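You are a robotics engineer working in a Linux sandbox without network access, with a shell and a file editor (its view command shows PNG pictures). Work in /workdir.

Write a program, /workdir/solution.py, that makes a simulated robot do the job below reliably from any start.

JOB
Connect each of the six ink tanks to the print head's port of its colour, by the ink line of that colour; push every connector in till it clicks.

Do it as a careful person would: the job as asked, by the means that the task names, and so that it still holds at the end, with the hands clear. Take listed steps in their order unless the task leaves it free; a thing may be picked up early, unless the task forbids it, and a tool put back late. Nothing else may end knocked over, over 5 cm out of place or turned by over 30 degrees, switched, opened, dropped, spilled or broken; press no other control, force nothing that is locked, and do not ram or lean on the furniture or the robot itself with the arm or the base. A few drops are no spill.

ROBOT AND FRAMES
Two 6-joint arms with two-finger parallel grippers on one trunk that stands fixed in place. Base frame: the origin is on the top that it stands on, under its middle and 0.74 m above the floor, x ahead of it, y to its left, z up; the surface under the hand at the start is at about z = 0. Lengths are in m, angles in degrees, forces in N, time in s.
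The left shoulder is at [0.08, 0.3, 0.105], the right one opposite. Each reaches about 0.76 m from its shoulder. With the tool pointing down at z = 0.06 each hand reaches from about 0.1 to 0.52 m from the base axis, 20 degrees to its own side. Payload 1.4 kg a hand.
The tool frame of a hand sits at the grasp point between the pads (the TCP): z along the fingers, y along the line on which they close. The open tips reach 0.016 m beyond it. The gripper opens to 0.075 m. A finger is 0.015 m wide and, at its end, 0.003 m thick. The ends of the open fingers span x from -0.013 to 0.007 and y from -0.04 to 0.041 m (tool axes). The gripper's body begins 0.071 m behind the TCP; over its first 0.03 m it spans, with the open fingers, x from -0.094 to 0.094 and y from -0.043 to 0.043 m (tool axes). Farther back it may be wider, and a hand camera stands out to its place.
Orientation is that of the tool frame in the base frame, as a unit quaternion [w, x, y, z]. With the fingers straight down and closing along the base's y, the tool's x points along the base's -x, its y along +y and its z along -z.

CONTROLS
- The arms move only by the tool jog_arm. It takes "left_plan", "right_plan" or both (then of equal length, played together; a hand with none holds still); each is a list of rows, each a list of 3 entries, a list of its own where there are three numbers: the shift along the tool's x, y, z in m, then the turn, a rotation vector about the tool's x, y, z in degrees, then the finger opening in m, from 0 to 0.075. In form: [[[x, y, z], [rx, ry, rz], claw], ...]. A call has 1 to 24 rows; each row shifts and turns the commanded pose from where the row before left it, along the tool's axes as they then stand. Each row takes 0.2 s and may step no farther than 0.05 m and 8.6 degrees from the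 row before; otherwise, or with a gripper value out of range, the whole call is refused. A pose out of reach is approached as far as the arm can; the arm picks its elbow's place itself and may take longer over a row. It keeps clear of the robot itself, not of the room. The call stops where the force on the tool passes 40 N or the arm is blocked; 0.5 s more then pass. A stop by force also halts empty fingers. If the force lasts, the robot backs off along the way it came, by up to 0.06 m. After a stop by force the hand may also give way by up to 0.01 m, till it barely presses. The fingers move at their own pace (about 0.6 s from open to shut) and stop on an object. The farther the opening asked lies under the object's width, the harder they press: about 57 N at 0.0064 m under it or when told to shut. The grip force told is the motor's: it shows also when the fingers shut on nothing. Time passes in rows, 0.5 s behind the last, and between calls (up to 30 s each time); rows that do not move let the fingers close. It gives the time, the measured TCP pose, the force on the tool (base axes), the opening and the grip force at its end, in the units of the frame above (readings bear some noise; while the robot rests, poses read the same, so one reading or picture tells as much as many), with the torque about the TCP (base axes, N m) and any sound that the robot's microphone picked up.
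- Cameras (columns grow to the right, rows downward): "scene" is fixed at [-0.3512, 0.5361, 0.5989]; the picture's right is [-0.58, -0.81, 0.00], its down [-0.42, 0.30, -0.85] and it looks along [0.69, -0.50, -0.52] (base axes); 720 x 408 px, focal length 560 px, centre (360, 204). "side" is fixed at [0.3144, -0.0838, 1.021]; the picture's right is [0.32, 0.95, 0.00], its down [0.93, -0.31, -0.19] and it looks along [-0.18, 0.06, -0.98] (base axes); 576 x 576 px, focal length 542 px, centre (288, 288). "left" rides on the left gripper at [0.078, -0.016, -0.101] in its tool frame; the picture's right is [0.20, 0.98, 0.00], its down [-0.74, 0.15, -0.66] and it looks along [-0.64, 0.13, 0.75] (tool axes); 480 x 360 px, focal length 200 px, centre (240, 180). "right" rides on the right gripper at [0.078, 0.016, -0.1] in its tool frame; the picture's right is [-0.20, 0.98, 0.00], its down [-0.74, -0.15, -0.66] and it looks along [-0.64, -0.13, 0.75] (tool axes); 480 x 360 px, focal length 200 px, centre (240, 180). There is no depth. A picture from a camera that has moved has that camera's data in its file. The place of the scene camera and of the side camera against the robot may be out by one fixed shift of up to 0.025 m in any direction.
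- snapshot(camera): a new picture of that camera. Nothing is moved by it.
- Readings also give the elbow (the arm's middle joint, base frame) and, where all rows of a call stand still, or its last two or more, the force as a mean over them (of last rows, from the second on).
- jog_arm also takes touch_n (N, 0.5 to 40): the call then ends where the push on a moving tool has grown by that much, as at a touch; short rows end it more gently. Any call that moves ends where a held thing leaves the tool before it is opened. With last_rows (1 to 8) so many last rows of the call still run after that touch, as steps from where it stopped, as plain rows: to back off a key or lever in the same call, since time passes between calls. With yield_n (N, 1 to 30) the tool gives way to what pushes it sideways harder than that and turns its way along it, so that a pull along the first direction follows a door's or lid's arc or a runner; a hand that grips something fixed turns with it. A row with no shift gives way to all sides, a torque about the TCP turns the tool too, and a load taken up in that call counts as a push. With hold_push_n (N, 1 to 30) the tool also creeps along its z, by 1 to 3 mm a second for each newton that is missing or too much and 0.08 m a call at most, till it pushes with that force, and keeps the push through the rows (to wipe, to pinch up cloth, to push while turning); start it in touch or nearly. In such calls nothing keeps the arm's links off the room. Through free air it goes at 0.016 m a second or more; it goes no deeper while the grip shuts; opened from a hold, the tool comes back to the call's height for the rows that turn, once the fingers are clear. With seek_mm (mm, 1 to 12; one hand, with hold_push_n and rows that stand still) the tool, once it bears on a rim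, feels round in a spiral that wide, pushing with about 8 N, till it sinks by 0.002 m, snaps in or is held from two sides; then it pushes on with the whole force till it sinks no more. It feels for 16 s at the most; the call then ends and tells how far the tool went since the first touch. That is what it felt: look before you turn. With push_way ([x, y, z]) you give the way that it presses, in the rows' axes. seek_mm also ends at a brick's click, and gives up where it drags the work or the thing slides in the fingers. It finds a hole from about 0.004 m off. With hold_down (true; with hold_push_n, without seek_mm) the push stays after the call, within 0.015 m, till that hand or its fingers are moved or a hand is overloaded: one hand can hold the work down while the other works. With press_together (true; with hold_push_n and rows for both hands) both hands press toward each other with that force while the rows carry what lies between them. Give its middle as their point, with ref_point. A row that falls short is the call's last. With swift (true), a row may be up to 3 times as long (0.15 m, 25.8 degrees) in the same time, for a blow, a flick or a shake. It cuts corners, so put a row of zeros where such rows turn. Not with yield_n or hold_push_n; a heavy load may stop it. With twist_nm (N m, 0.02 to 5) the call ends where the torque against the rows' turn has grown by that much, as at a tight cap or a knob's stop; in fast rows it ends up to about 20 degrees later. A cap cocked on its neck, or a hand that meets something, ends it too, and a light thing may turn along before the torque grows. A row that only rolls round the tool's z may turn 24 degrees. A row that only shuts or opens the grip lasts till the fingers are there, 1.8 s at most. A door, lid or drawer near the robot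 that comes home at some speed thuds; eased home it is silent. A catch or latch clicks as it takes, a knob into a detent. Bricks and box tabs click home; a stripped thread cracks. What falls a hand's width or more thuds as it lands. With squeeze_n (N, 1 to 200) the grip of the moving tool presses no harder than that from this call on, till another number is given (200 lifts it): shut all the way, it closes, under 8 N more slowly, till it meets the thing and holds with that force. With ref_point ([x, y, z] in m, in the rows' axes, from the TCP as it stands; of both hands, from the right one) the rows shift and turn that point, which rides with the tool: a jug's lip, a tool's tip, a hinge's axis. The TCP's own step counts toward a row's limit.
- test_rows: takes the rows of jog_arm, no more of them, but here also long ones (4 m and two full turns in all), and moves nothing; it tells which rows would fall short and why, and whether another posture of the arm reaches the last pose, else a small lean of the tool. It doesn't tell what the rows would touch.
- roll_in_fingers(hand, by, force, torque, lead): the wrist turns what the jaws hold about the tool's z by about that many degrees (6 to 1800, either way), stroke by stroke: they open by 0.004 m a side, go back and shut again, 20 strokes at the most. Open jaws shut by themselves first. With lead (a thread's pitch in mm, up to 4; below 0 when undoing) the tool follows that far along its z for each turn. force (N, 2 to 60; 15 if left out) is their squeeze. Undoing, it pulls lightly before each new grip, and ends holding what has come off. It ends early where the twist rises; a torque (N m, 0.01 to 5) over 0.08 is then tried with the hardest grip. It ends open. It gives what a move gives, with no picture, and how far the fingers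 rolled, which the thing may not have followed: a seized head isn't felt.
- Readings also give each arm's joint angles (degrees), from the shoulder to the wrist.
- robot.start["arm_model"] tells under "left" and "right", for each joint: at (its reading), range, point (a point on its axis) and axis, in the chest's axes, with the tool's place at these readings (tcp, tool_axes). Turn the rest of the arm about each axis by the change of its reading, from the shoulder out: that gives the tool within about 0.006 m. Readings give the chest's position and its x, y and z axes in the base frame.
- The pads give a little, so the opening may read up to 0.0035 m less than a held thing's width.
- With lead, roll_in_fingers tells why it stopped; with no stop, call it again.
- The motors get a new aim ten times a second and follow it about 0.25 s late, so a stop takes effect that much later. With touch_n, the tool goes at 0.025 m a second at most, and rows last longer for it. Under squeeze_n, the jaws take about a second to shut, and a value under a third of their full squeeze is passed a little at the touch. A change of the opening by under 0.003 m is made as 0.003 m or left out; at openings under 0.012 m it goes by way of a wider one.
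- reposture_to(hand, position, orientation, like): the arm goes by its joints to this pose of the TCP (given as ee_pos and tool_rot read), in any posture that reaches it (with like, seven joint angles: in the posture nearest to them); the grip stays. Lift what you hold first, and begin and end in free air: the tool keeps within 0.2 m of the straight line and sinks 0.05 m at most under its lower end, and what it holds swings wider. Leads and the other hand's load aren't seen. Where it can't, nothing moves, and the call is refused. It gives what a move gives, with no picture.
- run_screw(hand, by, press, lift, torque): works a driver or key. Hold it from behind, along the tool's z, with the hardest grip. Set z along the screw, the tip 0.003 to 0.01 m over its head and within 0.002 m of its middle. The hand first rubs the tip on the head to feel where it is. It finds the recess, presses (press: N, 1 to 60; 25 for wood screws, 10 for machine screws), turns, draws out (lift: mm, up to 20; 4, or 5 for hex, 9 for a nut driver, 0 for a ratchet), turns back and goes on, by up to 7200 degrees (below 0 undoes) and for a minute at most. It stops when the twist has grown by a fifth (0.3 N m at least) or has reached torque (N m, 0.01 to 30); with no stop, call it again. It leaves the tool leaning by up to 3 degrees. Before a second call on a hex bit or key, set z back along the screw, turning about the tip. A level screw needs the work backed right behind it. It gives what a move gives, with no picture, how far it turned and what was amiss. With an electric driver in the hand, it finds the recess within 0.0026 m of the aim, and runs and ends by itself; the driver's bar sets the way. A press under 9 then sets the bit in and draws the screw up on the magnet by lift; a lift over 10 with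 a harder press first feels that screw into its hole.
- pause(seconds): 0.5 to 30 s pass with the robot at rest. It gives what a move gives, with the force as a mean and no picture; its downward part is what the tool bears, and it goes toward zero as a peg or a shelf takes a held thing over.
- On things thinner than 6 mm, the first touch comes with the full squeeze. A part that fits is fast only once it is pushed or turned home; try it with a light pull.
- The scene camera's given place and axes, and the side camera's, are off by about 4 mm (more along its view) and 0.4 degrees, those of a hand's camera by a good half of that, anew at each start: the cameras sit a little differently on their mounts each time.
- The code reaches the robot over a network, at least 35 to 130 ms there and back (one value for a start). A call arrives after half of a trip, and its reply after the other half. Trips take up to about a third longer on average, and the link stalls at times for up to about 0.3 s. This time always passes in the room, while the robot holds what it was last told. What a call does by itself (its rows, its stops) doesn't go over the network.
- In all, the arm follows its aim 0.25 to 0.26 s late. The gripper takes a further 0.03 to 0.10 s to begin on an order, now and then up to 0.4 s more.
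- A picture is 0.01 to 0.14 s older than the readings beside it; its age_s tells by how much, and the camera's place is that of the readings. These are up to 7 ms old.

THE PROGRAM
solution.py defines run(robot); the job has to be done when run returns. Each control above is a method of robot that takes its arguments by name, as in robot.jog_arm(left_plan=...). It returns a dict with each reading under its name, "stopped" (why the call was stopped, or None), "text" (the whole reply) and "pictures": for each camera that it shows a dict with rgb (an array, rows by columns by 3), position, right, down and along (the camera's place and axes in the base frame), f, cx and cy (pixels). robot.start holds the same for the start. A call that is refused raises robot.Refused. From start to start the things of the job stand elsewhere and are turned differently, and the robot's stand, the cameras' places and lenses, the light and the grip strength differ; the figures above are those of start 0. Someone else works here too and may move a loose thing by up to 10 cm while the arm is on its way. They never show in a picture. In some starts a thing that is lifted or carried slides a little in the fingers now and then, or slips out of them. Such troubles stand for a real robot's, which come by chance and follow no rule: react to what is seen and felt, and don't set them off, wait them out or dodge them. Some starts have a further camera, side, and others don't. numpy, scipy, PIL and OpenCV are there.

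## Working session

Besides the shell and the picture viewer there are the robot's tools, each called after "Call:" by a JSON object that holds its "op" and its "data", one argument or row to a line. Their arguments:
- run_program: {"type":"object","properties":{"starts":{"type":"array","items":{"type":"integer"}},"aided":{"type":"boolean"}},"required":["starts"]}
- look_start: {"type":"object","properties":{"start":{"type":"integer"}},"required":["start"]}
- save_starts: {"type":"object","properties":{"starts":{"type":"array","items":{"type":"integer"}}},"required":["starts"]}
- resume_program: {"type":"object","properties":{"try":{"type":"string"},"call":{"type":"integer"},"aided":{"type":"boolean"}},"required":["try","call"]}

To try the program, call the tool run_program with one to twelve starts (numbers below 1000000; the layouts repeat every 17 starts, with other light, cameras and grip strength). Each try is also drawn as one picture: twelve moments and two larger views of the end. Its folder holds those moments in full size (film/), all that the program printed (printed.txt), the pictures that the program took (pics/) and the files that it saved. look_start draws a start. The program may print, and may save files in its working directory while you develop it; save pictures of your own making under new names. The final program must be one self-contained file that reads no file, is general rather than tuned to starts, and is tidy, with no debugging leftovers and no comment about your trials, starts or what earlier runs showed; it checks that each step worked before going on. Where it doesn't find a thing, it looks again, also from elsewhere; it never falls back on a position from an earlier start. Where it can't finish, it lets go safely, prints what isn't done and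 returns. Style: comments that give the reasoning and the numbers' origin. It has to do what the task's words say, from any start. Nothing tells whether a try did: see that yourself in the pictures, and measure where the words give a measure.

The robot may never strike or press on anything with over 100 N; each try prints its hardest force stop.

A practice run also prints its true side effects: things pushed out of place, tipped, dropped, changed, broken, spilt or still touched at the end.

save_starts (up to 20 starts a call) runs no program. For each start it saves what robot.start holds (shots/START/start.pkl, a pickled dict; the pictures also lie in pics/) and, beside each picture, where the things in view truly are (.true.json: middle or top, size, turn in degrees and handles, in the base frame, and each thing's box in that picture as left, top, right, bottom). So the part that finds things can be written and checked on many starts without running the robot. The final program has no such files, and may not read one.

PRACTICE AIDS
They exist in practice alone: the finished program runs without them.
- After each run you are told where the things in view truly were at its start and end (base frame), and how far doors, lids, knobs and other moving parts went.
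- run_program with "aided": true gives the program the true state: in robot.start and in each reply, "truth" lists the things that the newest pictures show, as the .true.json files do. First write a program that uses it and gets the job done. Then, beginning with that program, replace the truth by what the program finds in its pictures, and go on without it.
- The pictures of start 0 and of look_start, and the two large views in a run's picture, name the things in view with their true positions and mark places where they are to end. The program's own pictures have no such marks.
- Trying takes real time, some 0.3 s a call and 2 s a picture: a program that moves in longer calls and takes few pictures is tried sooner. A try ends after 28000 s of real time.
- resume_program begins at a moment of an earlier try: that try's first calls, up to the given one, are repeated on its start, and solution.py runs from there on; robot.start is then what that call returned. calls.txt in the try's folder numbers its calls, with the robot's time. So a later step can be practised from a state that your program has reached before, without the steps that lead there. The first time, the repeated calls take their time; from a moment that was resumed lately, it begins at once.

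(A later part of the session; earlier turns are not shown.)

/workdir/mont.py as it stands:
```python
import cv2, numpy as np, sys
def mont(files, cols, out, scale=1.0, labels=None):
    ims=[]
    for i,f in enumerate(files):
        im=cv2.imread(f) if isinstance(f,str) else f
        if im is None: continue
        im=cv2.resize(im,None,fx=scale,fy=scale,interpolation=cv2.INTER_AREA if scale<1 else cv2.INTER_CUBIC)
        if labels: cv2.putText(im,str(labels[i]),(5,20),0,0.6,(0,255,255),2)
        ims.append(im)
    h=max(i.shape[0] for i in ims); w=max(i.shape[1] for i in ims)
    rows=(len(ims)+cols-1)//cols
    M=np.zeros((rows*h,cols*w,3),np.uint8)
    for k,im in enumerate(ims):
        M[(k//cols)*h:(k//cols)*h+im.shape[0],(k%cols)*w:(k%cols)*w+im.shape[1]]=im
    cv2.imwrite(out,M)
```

View /workdir/viz/side_a.png

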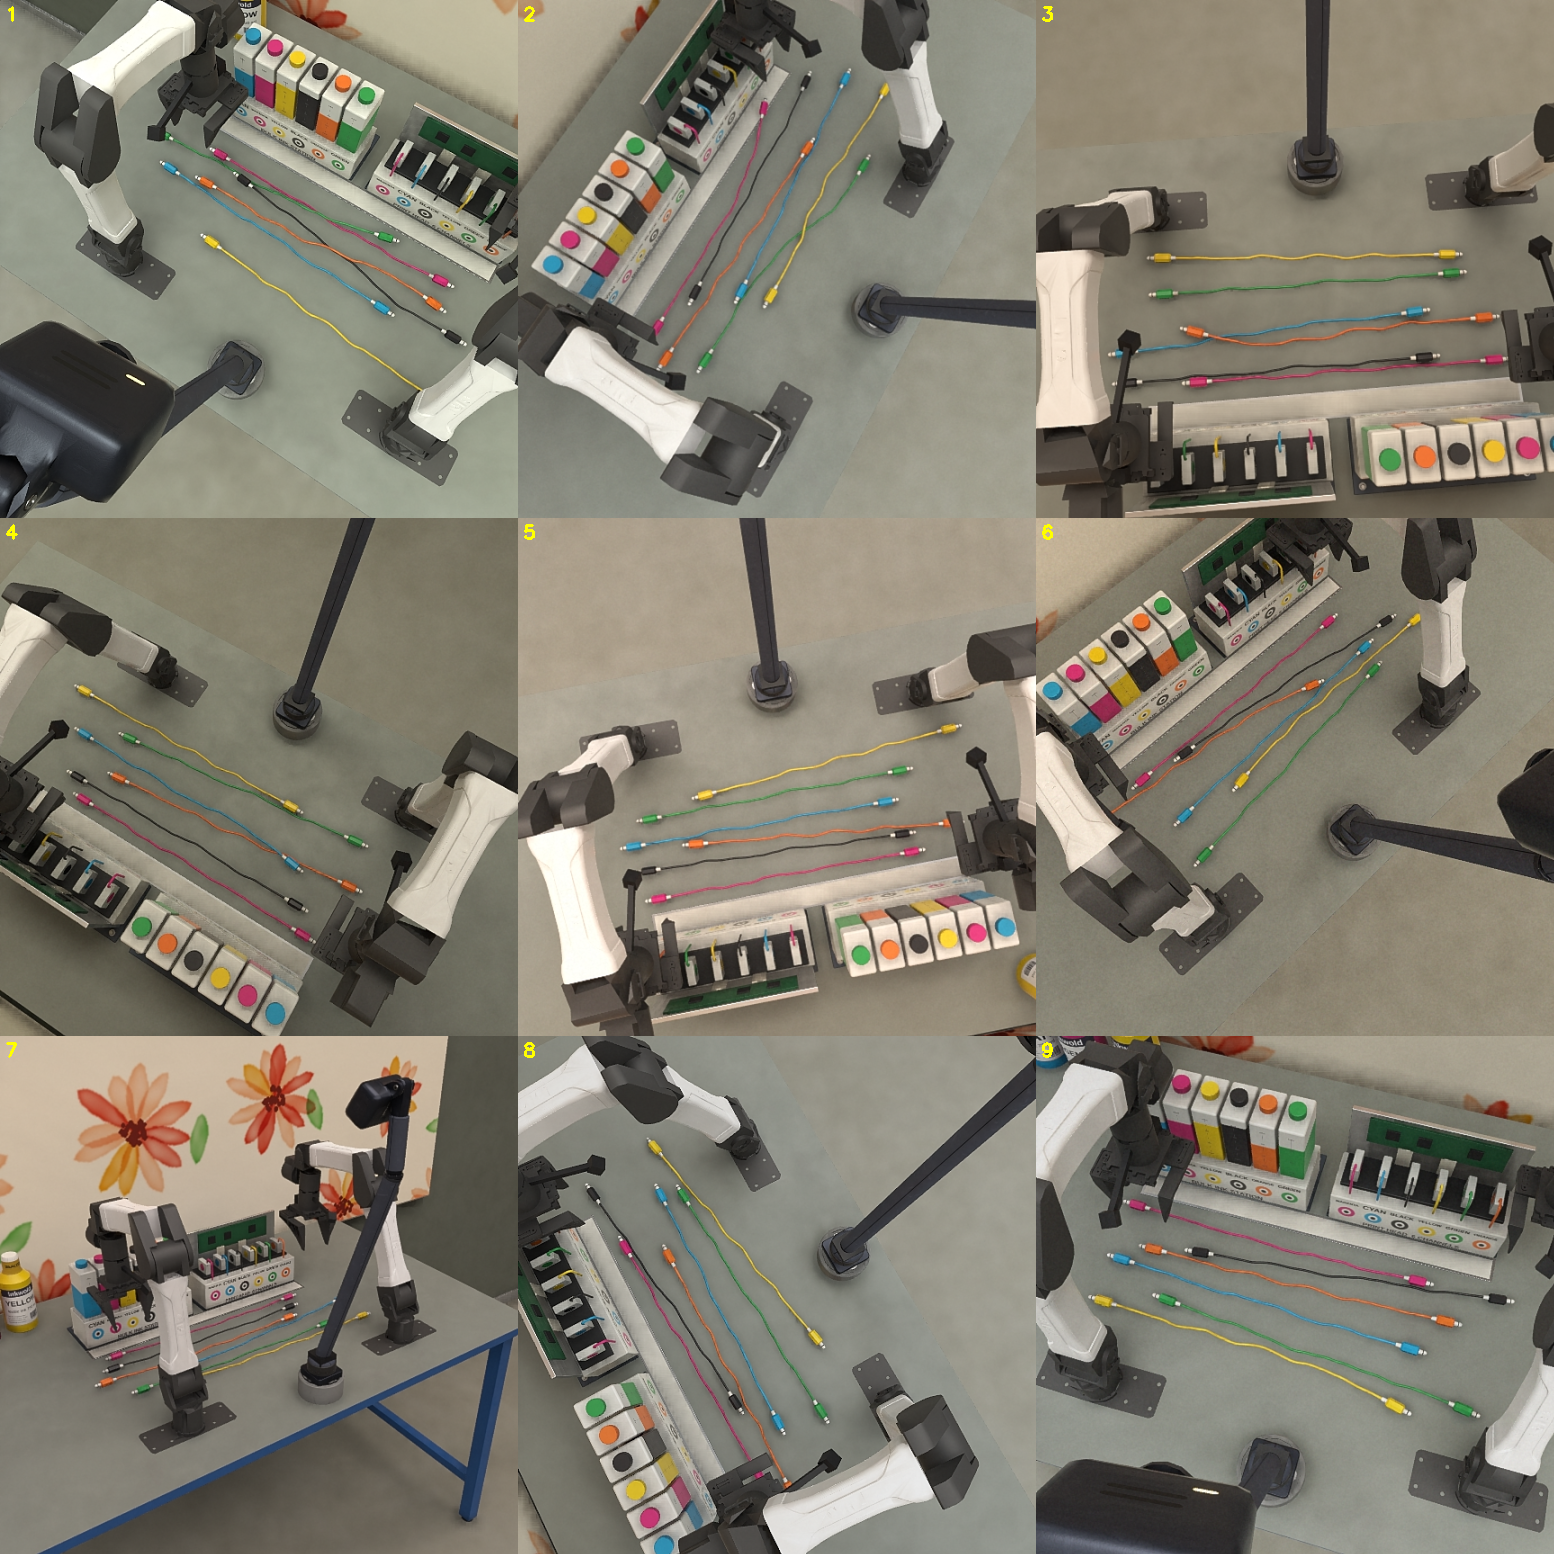

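View /workdir/viz/scene_a.png

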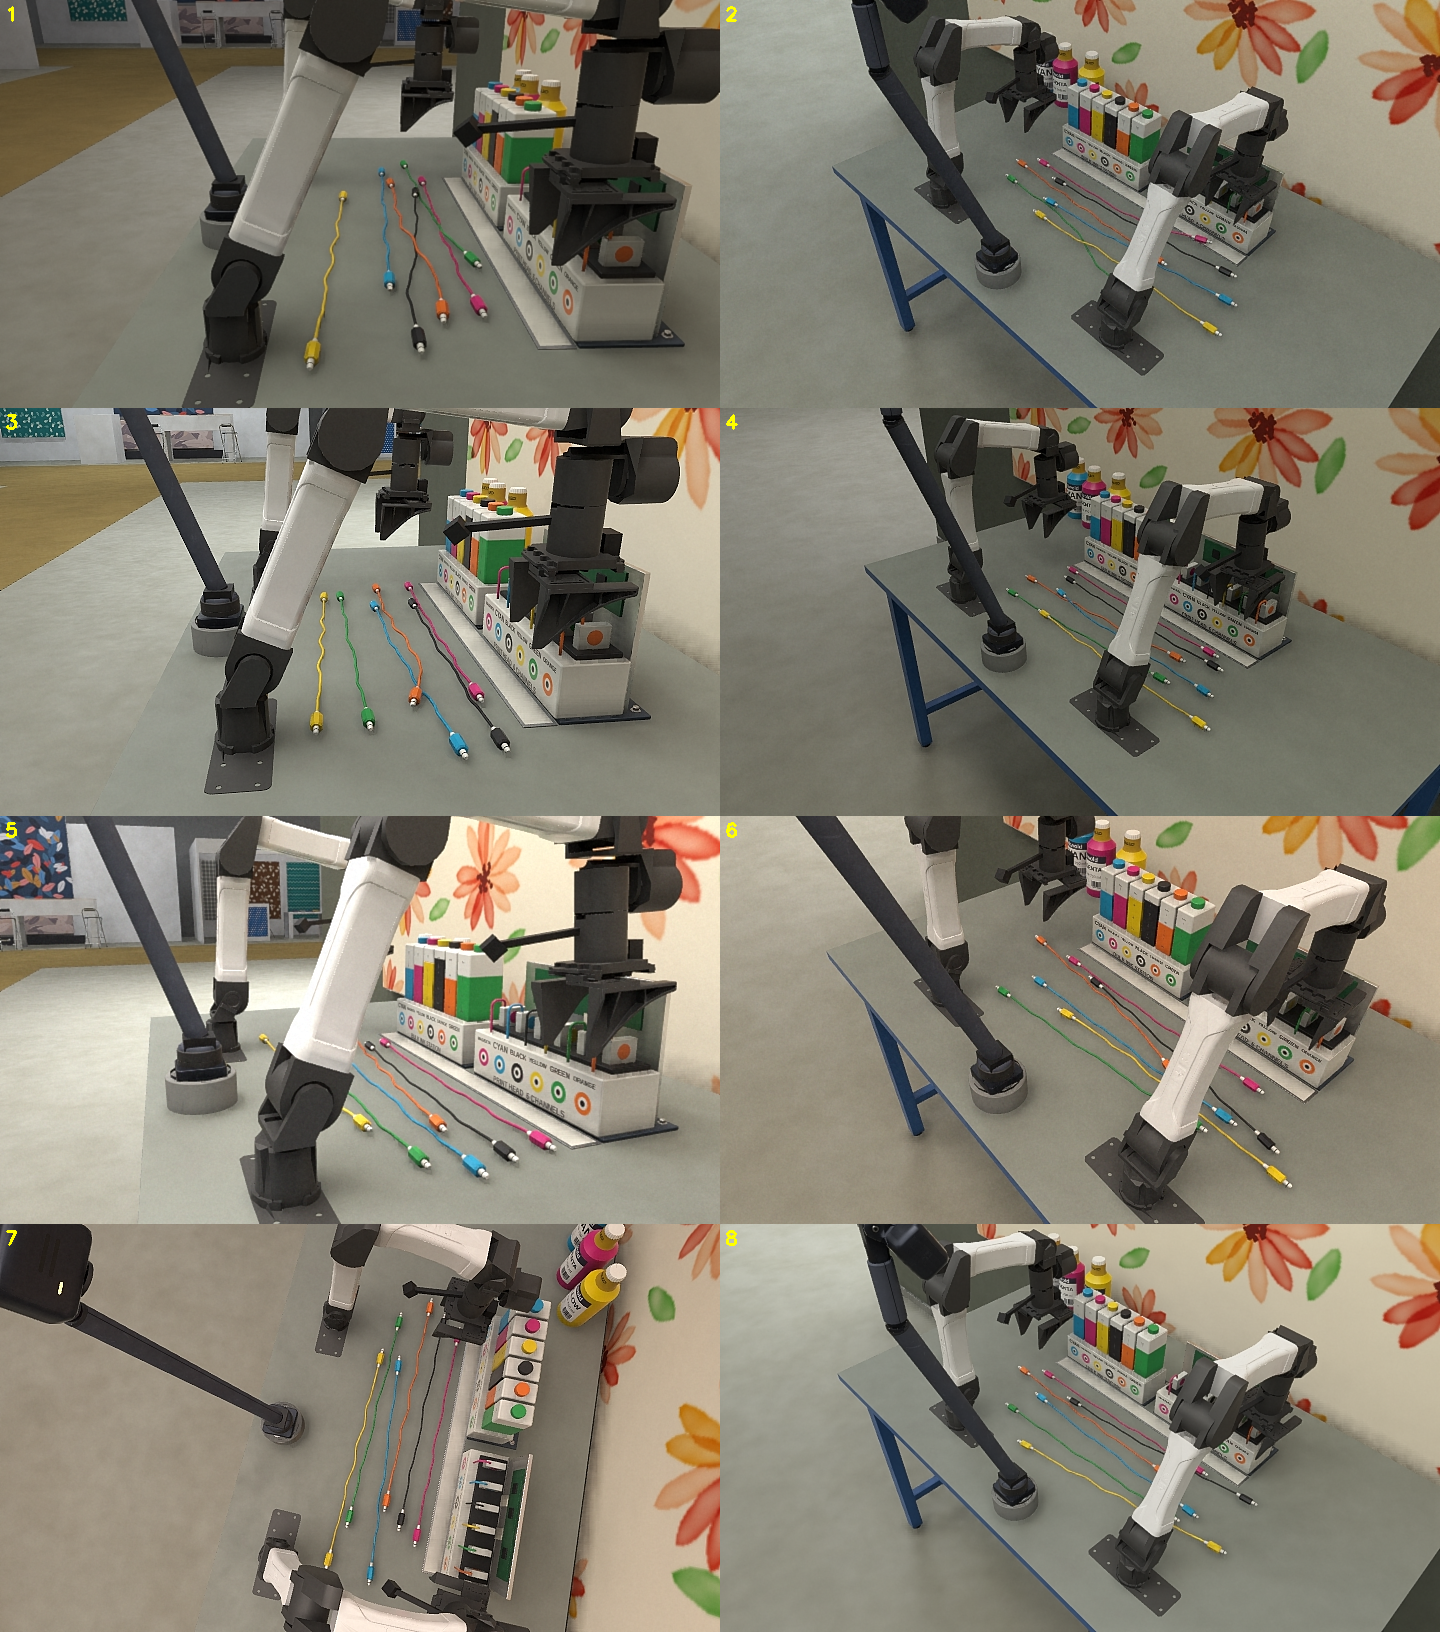

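View /workdir/viz/side_b.png

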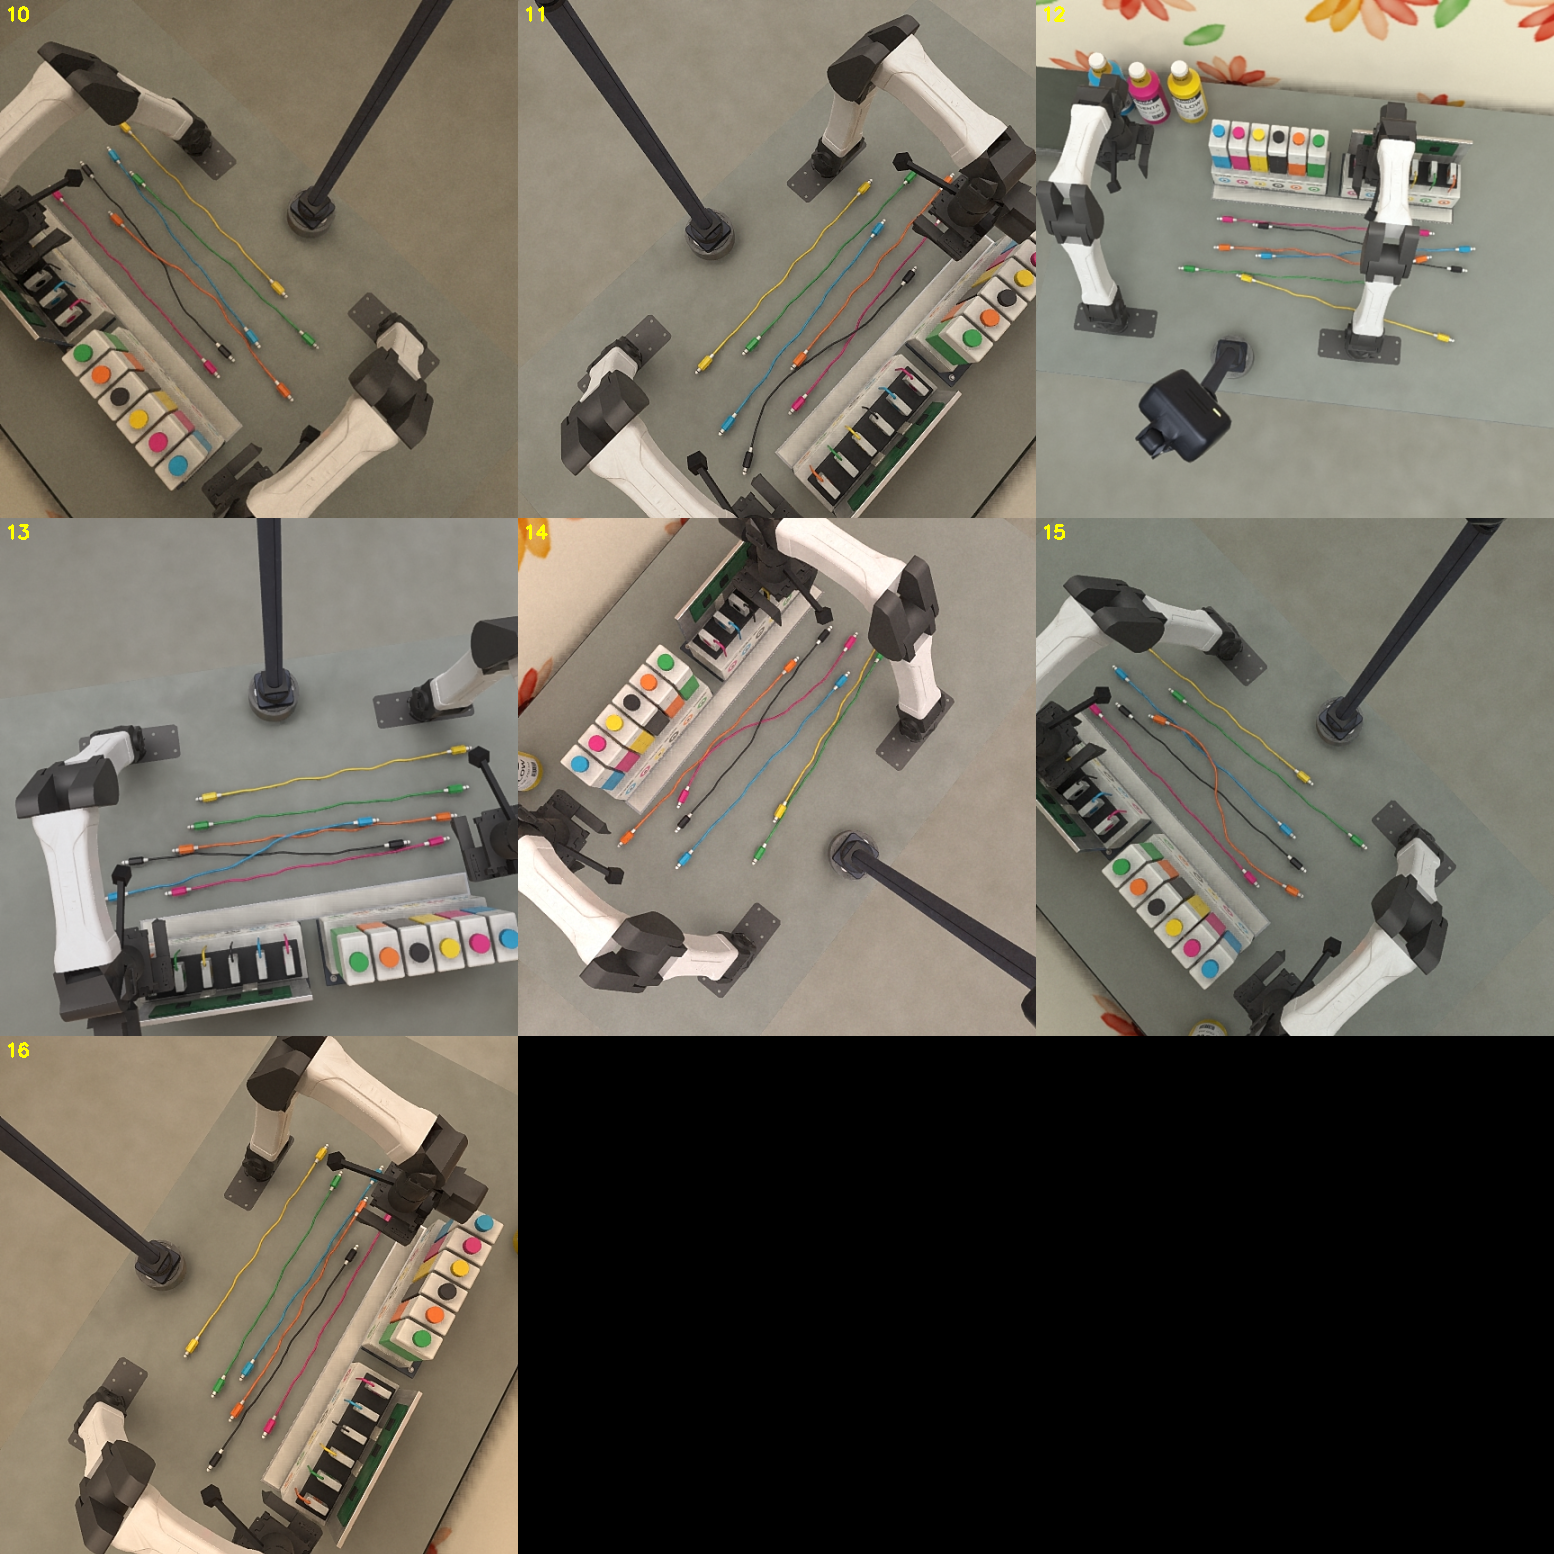

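```bash
cd /workdir; python3 -c "
import json,pickle,glob
import numpy as np
names=set()
for i in range(17):
    s=pickle.load(open(f'shots/{i}/start.pkl','rb'))
    print(i, s['left_ee_pos'], s['right_ee_pos'], s['chest position'], s['arm_model']['left']['point'][0], s['arm_model']['right']['point'][0], [ (c,p['f']) for c,p in s['pictures'].items()])
    T={}
    for f in glob.glob(f'shots/{i}/pics/*.true.json'):
        for t in json.load(open(f))['things']:
            names.add(t['name'])
            if 'connector' in t['name']: T[(t['name'][:3],tuple(t['centre']))]=t['yaw']
    print('   ',' '.join(f'{k[0]}({k[1][0]:.2f},{k[1][1]:.2f},{k[1][2]*1000:.0f},{v:.0f})' for k,v in sorted(T.items())))
print(names)
"
```

```text
0 [0.3079, 0.2973, 0.1247] [0.3996, -0.2974, 0.1309] [-0.0001, -0.0003, 0.1051] [0.06, 0.3, -0.0409] [0.06, -0.3, -0.0409] [('scene', 560.5), ('right', 200.1), ('left', 200.1), ('side', 542.1)]
    bla(0.32,0.22,8,2) bla(0.33,-0.29,8,1) cya(0.29,-0.34,8,4) cya(0.31,0.16,8,-17) gre(0.21,0.40,8,2) gre(0.23,-0.11,8,2) ora(0.24,-0.22,8,-2) ora(0.26,0.28,8,-1) yel(0.12,0.20,8,11) yel(0.21,-0.30,8,11)
1 [0.3074, 0.2977, 0.1316] [0.3982, -0.2975, 0.1314] [0.0002, 0.0001, 0.105] [0.06, 0.3, -0.0409] [0.06, -0.3, -0.0409] [('scene', 536.3), ('right', 200.1), ('left', 200.1), ('side', 593.0)]
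    bla(0.27,-0.30,8,0) bla(0.33,0.20,8,-7) cya(0.24,-0.17,8,-3) cya(0.27,0.34,8,-3) gre(0.32,0.40,8,4) gre(0.37,-0.10,8,14) ora(0.28,0.26,8,3) ora(0.30,-0.24,8,-6) yel(0.15,-0.33,8,-4) yel(0.18,0.18,8,-4)
2 [0.3073, 0.2975, 0.1318] [0.3991, -0.2976, 0.1309] [0.0001, -0.0001, 0.1051] [0.06, 0.3, -0.0409] [0.06, -0.3, -0.0409] [('scene', 560.5), ('right', 200.1), ('left', 200.1), ('side', 574.7)]
    bla(0.32,0.14,8,4) bla(0.36,-0.36,8,7) cya(0.25,0.10,8,5) cya(0.29,-0.41,8,5) gre(0.16,-0.25,8,0) gre(0.24,0.24,8,-2) ora(0.28,-0.23,8,-2) ora(0.30,0.28,8,-2) yel(0.19,0.08,8,0) yel(0.20,-0.43,8,1)
3 [0.3086, 0.2976, 0.1317] [0.3985, -0.2974, 0.1311] [-0.0, 0.0, 0.105] [0.06, 0.3, -0.0409] [0.06, -0.3, -0.0409] [('scene', 560.5), ('right', 200.1), ('left', 200.1), ('side', 658.2)]
    bla(0.35,0.16,8,0) bla(0.36,-0.35,8,0) cya(0.28,0.15,8,3) cya(0.31,-0.35,8,3) gre(0.21,-0.28,8,0) gre(0.21,0.22,8,0) ora(0.28,-0.23,8,-19) ora(0.29,0.27,8,0) yel(0.15,-0.28,8,-4) yel(0.18,0.22,8,-4)
4 [0.3056, 0.2976, 0.1332] [0.3971, -0.2981, 0.132] [-0.0001, 0.0001, 0.105] [0.06, 0.3, -0.0409] [0.06, -0.3, -0.0409] [('scene', 560.5), ('right', 200.1), ('left', 200.1), ('side', 561.7)]
    bla(0.33,0.19,8,1) bla(0.34,-0.32,8,1) cya(0.26,-0.36,8,-1) cya(0.27,0.15,8,-9) gre(0.17,0.23,8,6) gre(0.22,-0.27,8,6) ora(0.25,0.26,8,6) ora(0.30,-0.24,8,6) yel(0.17,0.09,8,1) yel(0.18,-0.42,8,1)
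5 [0.3072, 0.2975, 0.1319] [0.3966, -0.2971, 0.1312] [-0.0, 0.0001, 0.105] [0.06, 0.3, -0.0409] [0.06, -0.3, -0.0409] [('scene', 560.5), ('right', 200.1), ('left', 200.1), ('side', 569.9)]
    bla(0.31,-0.31,8,-3) bla(0.34,0.20,8,-3) cya(0.26,-0.33,8,-1) cya(0.27,0.18,8,-1) gre(0.21,0.22,8,0) gre(0.21,-0.29,8,0) ora(0.28,-0.21,8,-6) ora(0.33,0.30,8,-6) yel(0.15,0.33,8,5) yel(0.19,-0.17,8,5)
6 [0.3072, 0.2983, 0.1325] [0.3972, -0.2971, 0.132] [0.0, -0.0001, 0.1049] [0.06, 0.3, -0.0409] [0.06, -0.3, -0.0409] [('scene', 522.8), ('right', 200.1), ('left', 200.1), ('side', 591.6)]
    bla(0.27,-0.37,8,-8) bla(0.34,0.13,8,-4) cya(0.24,0.21,8,4) cya(0.26,-0.29,8,2) gre(0.16,0.23,8,6) gre(0.21,-0.27,8,6) ora(0.27,-0.16,8,-18) ora(0.35,0.34,8,-5) yel(0.22,0.09,8,9) yel(0.23,-0.42,8,-1)
7 [0.3086, 0.2975, 0.1313] [0.3981, -0.2979, 0.1311] [0.0001, 0.0001, 0.1049] [0.06, 0.3, -0.0409] [0.06, -0.3, -0.0409] [('scene', 420.1), ('right', 200.1), ('left', 200.1), ('side', 791.3)]
    bla(0.33,-0.16,8,0) bla(0.33,0.35,8,0) cya(0.24,0.21,8,5) cya(0.28,-0.29,8,5) gre(0.21,-0.18,8,-2) gre(0.22,0.33,8,-2) ora(0.28,-0.12,8,-1) ora(0.29,0.38,8,-1) yel(0.18,-0.29,8,-1) yel(0.19,0.22,8,-1)
8 [0.3053, 0.2977, 0.1449] [0.3989, -0.2977, 0.1312] [-0.0002, -0.0001, 0.1049] [0.06, 0.3, -0.0409] [0.06, -0.3, -0.0409] [('scene', 560.5), ('right', 200.1), ('left', 200.1), ('side', 585.2)]
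    bla(0.32,0.15,8,4) bla(0.38,-0.35,8,7) cya(0.26,-0.28,8,-1) cya(0.27,0.22,8,-1) gre(0.18,0.24,8,4) gre(0.22,-0.26,8,4) ora(0.30,-0.17,8,0) ora(0.30,0.34,8,0) yel(0.12,0.12,8,11) yel(0.22,-0.38,8,11)
9 [0.3078, 0.2971, 0.1319] [0.399, -0.2973, 0.1312] [-0.0, -0.0001, 0.1049] [0.06, 0.3, -0.0409] [0.06, -0.3, -0.0409] [('scene', 560.5), ('right', 200.1), ('left', 200.1), ('side', 702.9)]
    bla(0.31,0.22,8,6) bla(0.37,-0.28,8,6) cya(0.24,-0.16,8,-2) cya(0.27,0.35,8,-2) gre(0.17,-0.26,8,-9) gre(0.22,0.25,8,-5) ora(0.30,0.30,8,1) ora(0.30,-0.20,8,1) yel(0.15,-0.16,8,-14) yel(0.19,0.35,8,-1)
10 [0.3991, 0.2977, 0.1211] [0.399, -0.2979, 0.131] [0.0001, 0.0001, 0.1049] [0.06, 0.3, -0.0409] [0.06, -0.3, -0.0409] [('scene', 560.5), ('right', 200.1), ('left', 200.1), ('side', 532.0)]
    bla(0.28,-0.41,8,-5) bla(0.33,0.09,8,3) cya(0.22,-0.40,8,-7) cya(0.27,0.10,8,-6) gre(0.19,0.19,8,3) gre(0.21,-0.32,8,2) ora(0.29,0.22,8,-2) ora(0.31,-0.28,8,2) yel(0.15,-0.44,8,-1) yel(0.16,0.07,8,-1)
11 [0.3056, 0.2976, 0.1483] [0.3978, -0.2974, 0.1313] [-0.0, 0.0001, 0.1052] [0.06, 0.3, -0.0409] [0.06, -0.3, -0.0409] [('scene', 560.5), ('right', 200.1), ('left', 200.1), ('side', 544.7)]
    bla(0.36,0.23,8,5) bla(0.37,-0.26,8,29) cya(0.24,0.26,8,6) cya(0.30,-0.24,8,6) gre(0.21,0.40,8,1) gre(0.22,-0.10,8,1) ora(0.28,0.45,8,4) ora(0.31,-0.06,8,4) yel(0.16,0.31,8,3) yel(0.18,-0.19,8,3)
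12 [0.3998, 0.2974, 0.1201] [0.3981, -0.2974, 0.1309] [0.0001, 0.0, 0.105] [0.06, 0.3, -0.0409] [0.06, -0.3, -0.0409] [('scene', 438.2), ('right', 200.1), ('left', 200.1), ('side', 626.8)]
    bla(0.28,-0.53,8,-1) bla(0.34,-0.03,8,-1) cya(0.26,-0.05,8,4) cya(0.33,-0.55,8,8) gre(0.21,0.14,8,2) gre(0.22,-0.36,8,2) ora(0.27,0.06,8,5) ora(0.29,-0.44,8,20) yel(0.10,-0.50,8,-11) yel(0.20,-0.00,8,-11)
13 [0.3059, 0.2969, 0.1445] [0.399, -0.2976, 0.1312] [0.0001, -0.0002, 0.1051] [0.06, 0.3, -0.0409] [0.06, -0.3, -0.0409] [('scene', 560.5), ('right', 200.1), ('left', 200.1), ('side', 575.9)]
    bla(0.29,-0.31,8,-1) bla(0.33,0.19,8,0) cya(0.28,0.14,8,-2) cya(0.35,-0.36,8,5) gre(0.24,-0.18,8,0) gre(0.24,0.33,8,0) ora(0.28,-0.21,8,-1) ora(0.29,0.29,8,-1) yel(0.16,0.35,8,3) yel(0.18,-0.16,8,3)
14 [0.3989, 0.2972, 0.1315] [0.3995, -0.2975, 0.1307] [0.0, -0.0001, 0.1049] [0.06, 0.3, -0.0409] [0.06, -0.3, -0.0409] [('scene', 560.5), ('right', 200.1), ('left', 200.1), ('side', 554.3)]
    bla(0.32,0.17,8,-2) bla(0.34,-0.33,8,0) cya(0.24,-0.28,8,-2) cya(0.27,0.23,8,-2) gre(0.15,0.12,8,7) gre(0.22,-0.38,8,7) ora(0.35,-0.24,8,-4) ora(0.39,0.27,8,-4) yel(0.17,0.03,8,9) yel(0.24,-0.47,8,8)
15 [0.3985, 0.2971, 0.1327] [0.3992, -0.298, 0.1309] [-0.0002, 0.0002, 0.1051] [0.06, 0.3, -0.0409] [0.06, -0.3, -0.0409] [('scene', 560.5), ('right', 200.1), ('left', 200.1), ('side', 536.3)]
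    bla(0.27,0.16,8,6) bla(0.33,-0.34,8,6) cya(0.24,0.09,8,4) cya(0.28,-0.41,8,4) gre(0.15,0.21,8,8) gre(0.22,-0.29,8,8) ora(0.28,-0.27,8,26) ora(0.32,0.20,8,18) yel(0.14,0.04,8,7) yel(0.20,-0.47,8,7)
16 [0.3068, 0.2974, 0.1325] [0.3993, -0.2981, 0.1311] [0.0001, -0.0002, 0.1051] [0.06, 0.3, -0.0409] [0.06, -0.3, -0.0409] [('scene', 554.1), ('right', 200.1), ('left', 200.1), ('side', 531.0)]
    bla(0.30,-0.28,8,-4) bla(0.33,0.23,8,-3) cya(0.26,-0.09,8,-3) cya(0.29,0.41,8,-3) gre(0.22,0.35,8,1) gre(0.23,-0.15,8,1) ora(0.29,-0.17,8,-4) ora(0.30,0.33,8,-2) yel(0.14,-0.11,8,-2) yel(0.16,0.40,8,-2)
{'yellow ink line', 'magenta ink line', 'cyan ink line', 'orange connector', 'green connector', 'orange ink line', 'green ink line', 'yellow connector', 'black connector', 'cyan connector', 'black ink line'}
```

```bash
cd /workdir; python3 -c "
from mont import *
a=cv2.imread('shots/5/pics/000_scene.png')[100:380,380:700]
b=cv2.imread('shots/3/pics/000_scene.png')[60:340,400:720]
c=cv2.imread('shots/1/pics/000_scene.png')[90:370,400:720]
d=cv2.imread('shots/0/pics/000_left.png')[0:280,0:320]
mont([a,b,c,d],2,'viz/z.png',2.4)
"
cat > kin.py <<'E'
import numpy as np
from scipy.spatial.transform import Rotation as Rot
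class Arm:
    def __init__(s, m, chest):
        s.at=np.array(m['at']); s.rng=np.array(m['range'],float)
        s.pt=np.array(m['point'])+chest; s.ax=np.array(m['axis'],float)
        s.tcp=np.array(m['tcp'])+chest
        s.R=Rot.from_matrix(np.array(m['tool_axes']).T).as_matrix()
        s.J=[i for i in range(7) if np.linalg.norm(s.ax[i])>0.5]
        for i in s.J: s.ax[i]/=np.linalg.norm(s.ax[i])
    def fk(s,q,jac=False):
        R=np.eye(3); t=np.zeros(3); P=[];A=[]
        for i in s.J:
            p=R@s.pt[i]+t; a=R@s.ax[i]; P.append(p);A.append(a)
            Ri=Rot.from_rotvec(a*np.radians(q[i]-s.at[i])).as_matrix()
            R=Ri@R; t=Ri@(t-p)+p
        p=R@s.tcp+t; Rt=R@s.R
        if jac:
            return p,Rt,np.array([np.r_[np.cross(a,p-o),a] for o,a in zip(P,A)]).T,P
        return p,Rt
    def ik(s,p,R,q0,it=60):
        q=np.array(q0,float)
        for _ in range(it):
            pp,RR,J,_P=s.fk(q,True)
            e=np.r_[p-pp,0.2*Rot.from_matrix(R@RR.T).as_rotvec()]
            if np.linalg.norm(e)<1e-4: break
            J[3:]*=0.2
            d=np.degrees(J.T@np.linalg.solve(J@J.T+1e-4*np.eye(6),e))
            d*=min(1,25/np.abs(d).max())
            q[s.J]+=d
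            q=np.clip(q,s.rng[:,0],s.rng[:,1])
        return q,np.linalg.norm(e)
def toolR(yaw,tilt):
    R0=np.diag([-1.,1,-1])
    return Rot.from_euler('z',yaw,degrees=True).as_matrix()@Rot.from_euler('y',-tilt,degrees=True).as_matrix()@R0
E
python3 -c "
from kin import *
import pickle
s=pickle.load(open('shots/0/start.pkl','rb'))
A=Arm(s['arm_model']['left'],np.array(s['chest position']))
np.set_printoptions(precision=0,suppress=True,linewidth=200)
for tilt in (40,):
  print('insert')
  for y in (0.35,0.25,0.15,0.05,-0.05,-0.15):
    q,e=A.ik(np.array([0.41,y,0.04]),toolR(0,tilt),A.at); print(y,q,round(e,4))
  print('pick, tip +y')
  for x in (0.12,0.16,0.22,0.28,0.34):
    for y in (-0.05,0.05,0.15,0.25,0.35,0.45):
      q,e=A.ik(np.array([x,y,0.015]),toolR(90,tilt),[0,30,0,100,30,130,90] if 0 else A.at,200); print(x,y,q,round(e,4))
"
```

```text
insert
0.35 [-10.  -2.   0. 133.   9.  83.  -8.] 0.0
0.25 [ 10.  -2.   0. 133.   9.  97.   8.] 0.0
0.15 [ 28.   5.   0. 125.  13. 108.  22.] 0.0
0.05 [ 42.  18.   0. 109.  21. 115.  35.] 0.0
-0.05 [ 52.  34.   0.  84.  34. 120.  44.] 0.0
-0.15 [ 58.  59.   0.  39.  58. 123.  51.] 0.0
pick, tip +y
0.12 -0.05 [ 84.  52.   0.  60.  88. 105. 118.] 0.2154
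0.12 0.05 [ 78.  27.   0. 102.  88.  99. 118.] 0.1849
0.12 0.15 [ 72.   7.   0. 127.  84. 101. 118.] 0.1719
0.12 0.25 [ 61. -14.   0. 147.  83. 108. 118.] 0.1382
0.12 0.35 [ 21. -43.   0. 160.  80. 127. 116.] 0.0
0.12 0.45 [-52. -54.   0. 164.  36. 113.  31.] 0.0
0.16 -0.05 [ 79.  55.   0.  54.  88. 108. 118.] 0.2053
0.16 0.05 [ 72.  29.   0.  99.  88. 103. 118.] 0.1664
0.16 0.15 [ 64.  10.   0. 124.  82. 106. 118.] 0.1477
0.16 0.25 [ 49.  -9.   0. 143.  78. 115. 118.] 0.102
0.16 0.35 [ 13. -32.   0. 156.  67. 129. 107.] 0.0
0.16 0.45 [-38. -40.   0. 160.  33. 121.  45.] 0.0
0.22 -0.05 [ 75.  69.   0.  20.  88. 119. 118.] 0.2586
0.22 0.05 [ 63.  33.   0.  92.  88. 108. 118.] 0.1396
0.22 0.15 [ 53.  16.   0. 117.  81. 113. 118.] 0.1149
0.22 0.25 [ 37.  -0.   0. 135.  72. 121. 118.] 0.0592
0.22 0.35 [  8. -16.   0. 147.  56. 130. 101.] 0.0
0.22 0.45 [-26. -21.   0. 151.  30. 125.  58.] 0.0
0.28 -0.05 [ 67.  63.   0.  31.  88. 121. 118.] 0.2382
0.28 0.05 [ 56.  40.   0.  81.  88. 113. 118.] 0.1143
0.28 0.15 [ 45.  23.   0. 107.  81. 117. 118.] 0.0869
0.28 0.25 [ 29.   9.   0. 125.  68. 124. 118.] 0.0285
0.28 0.35 [  6.  -3.   0. 136.  52. 130.  98.] 0.0
0.28 0.45 [-19.  -5.   0. 139.  31. 127.  65.] 0.0001
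0.34 -0.05 [ 59.  76.   0.  10.  88. 121. 118.] 0.1515
0.34 0.05 [ 49.  49.   0.  65.  88. 117. 118.] 0.0948
0.34 0.15 [ 38.  31.   0.  94.  82. 120. 118.] 0.0636
0.34 0.25 [ 24.  19.   0. 112.  68. 126. 118.] 0.0064
0.34 0.35 [  5.  10.   0. 123.  52. 130.  96.] 0.0001
0.34 0.45 [-15.   8.   0. 126.  34. 128.  70.] 0.0
```

View /workdir/viz/z.png

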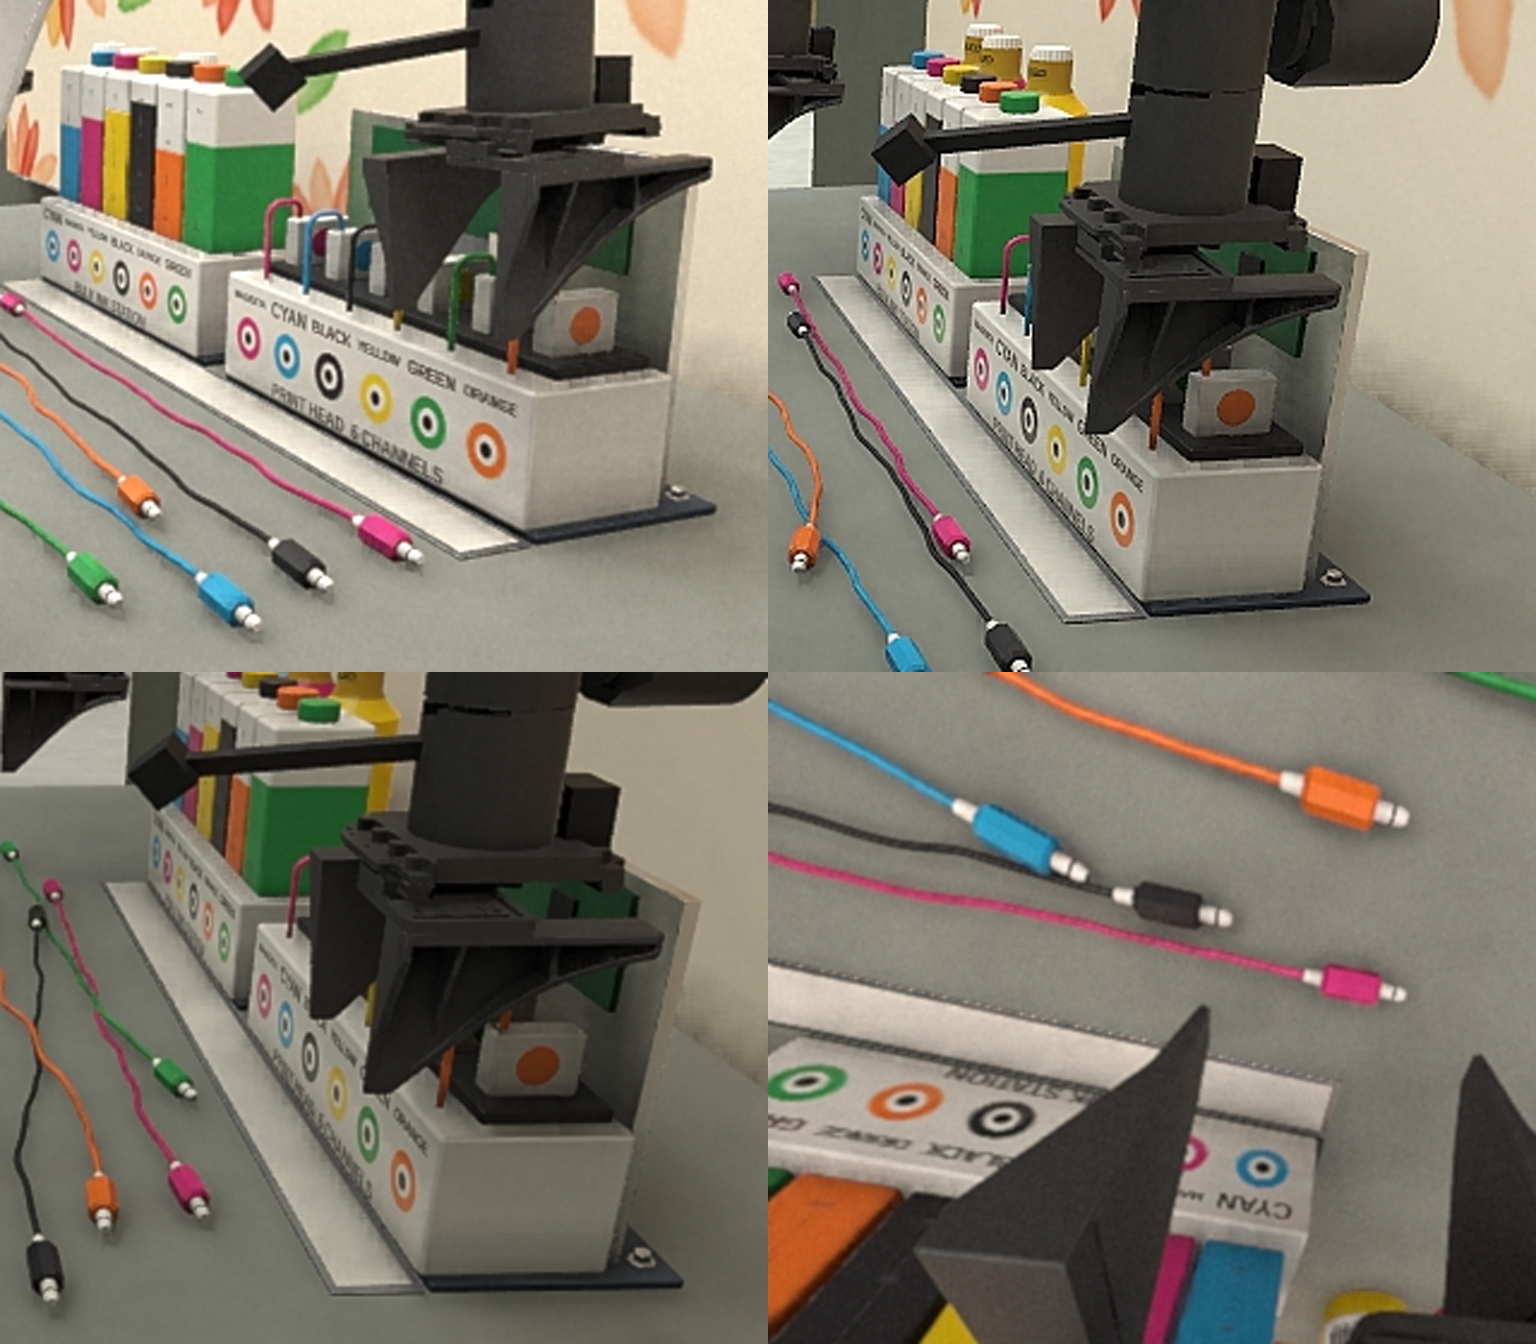

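```bash
cd /workdir; cat > g.py <<'E'
import numpy as np, pickle
np.set_printoptions(precision=4,suppress=True,linewidth=200)
def load(i): return pickle.load(open(f'shots/{i}/start.pkl','rb'))
def ray(c,u,v):
    d=c['along']+c['right']*(u-c['cx'])/c['f']+c['down']*(v-c['cy'])/c['f']; return d
def hit(c,u,v,ax,val):
    d=ray(c,u,v); return c['position']+d*(val-c['position'][ax])/d[ax]
E
python3 -c "
from g import *
s=load(5); c=s['pictures']['scene']; print(c['position'],c['along'],s['right_ee_pos'])
f=lambda u,v:(380+u/2.4,100+v/2.4)
for n,p,y in [('tip',(512,342),-0.337),('wingtop',(710,160),-0.34),('wingbot',(710,178),-0.34),('mid',(600,235),-0.34),('back',(503,170),-0.37),('cam',(272,78),-0.281),('railfront',(660,125),-0.335),('railback',(445,128),-0.335)]:
    print(n,hit(c,*f(*p),1,y)-np.array(s['right_ee_pos']))
a=hit(c,*f(524,533),2,0.003); b=hit(c,*f(660,508),2,0.003); d=hit(c,*f(226,372),2,0.003);print(a,b,d)
print('top',hit(c,*f(530,392),1,a[1]))
for p in [(485,450),(428,423),(375,398),(329,376),(287,355),(248,337),(177,304),(52,245)]:
    print(hit(c,*f(*p),0,a[0]))
print(hit(c,*f(194,358),2,0.003))
"
cat > solution.py <<'E'
import numpy as np, time, pickle
def run(robot):
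    def show(tag,r):
        print('==',tag,list(r['pictures'].keys()) if r.get('pictures') else None)
        print(r['text'])
    print([a for a in dir(robot) if not a.startswith('_')])
    r=robot.jog_arm(left_plan=[[[0.02,0,-0.02],[0,0,0],0.075]]*3); show('jog',r); print(r.keys())
    r=robot.jog_arm(left_plan=[[[0,0,0],[0,0,0],0.075]]*3); show('still',r)
    r=robot.jog_arm(left_plan=[[[0,0,0],[0,0,0],0.075]]*3); show('still',r)
    r=robot.jog_arm(left_plan=[[[0,0,-0.001],[0,0,0],0.075]]*1); show('1mm',r)
    r=robot.jog_arm(left_plan=[[[0,0,-0.001],[0,0,0],0.075]]*1); show('1mm',r)
    r=robot.test_rows(left_plan=[[[0,0,0],[0,0,150],0.075]]*1); show('test',r)
    r=robot.snapshot(camera='left'); show('snap',r)
    r=robot.pause(seconds=1); show('pause',r)
E
```

```text
[-0.0435 -0.8104  0.2961] [ 0.3236  0.9225 -0.2103] [0.3966, -0.2971, 0.1312]
tip [-0.0032 -0.0399 -0.0054]
wingtop [ 0.0998 -0.0429  0.0737]
wingbot [ 0.1012 -0.0429  0.0652]
mid [ 0.0387 -0.0429  0.0421]
back [-0.0463 -0.0729  0.0808]
cam [-0.1008  0.0161  0.1128]
railfront [ 0.0725 -0.0379  0.0906]
railback [-0.0479 -0.0379  0.0941]
[ 0.4566 -0.2894  0.003 ] [ 0.5506 -0.2875  0.003 ] [0.4555 0.0094 0.003 ]
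top [ 0.4517 -0.2894  0.0808]
[ 0.4566 -0.256   0.0371]
[ 0.4566 -0.2091  0.0368]
[ 0.4566 -0.1602  0.0364]
[ 0.4566 -0.1129  0.0363]
[ 0.4566 -0.065   0.0367]
[ 0.4566 -0.016   0.0361]
[0.4566 0.0872 0.0351]
[0.4566 0.3301 0.0334]
[0.451  0.0484 0.003 ]
```

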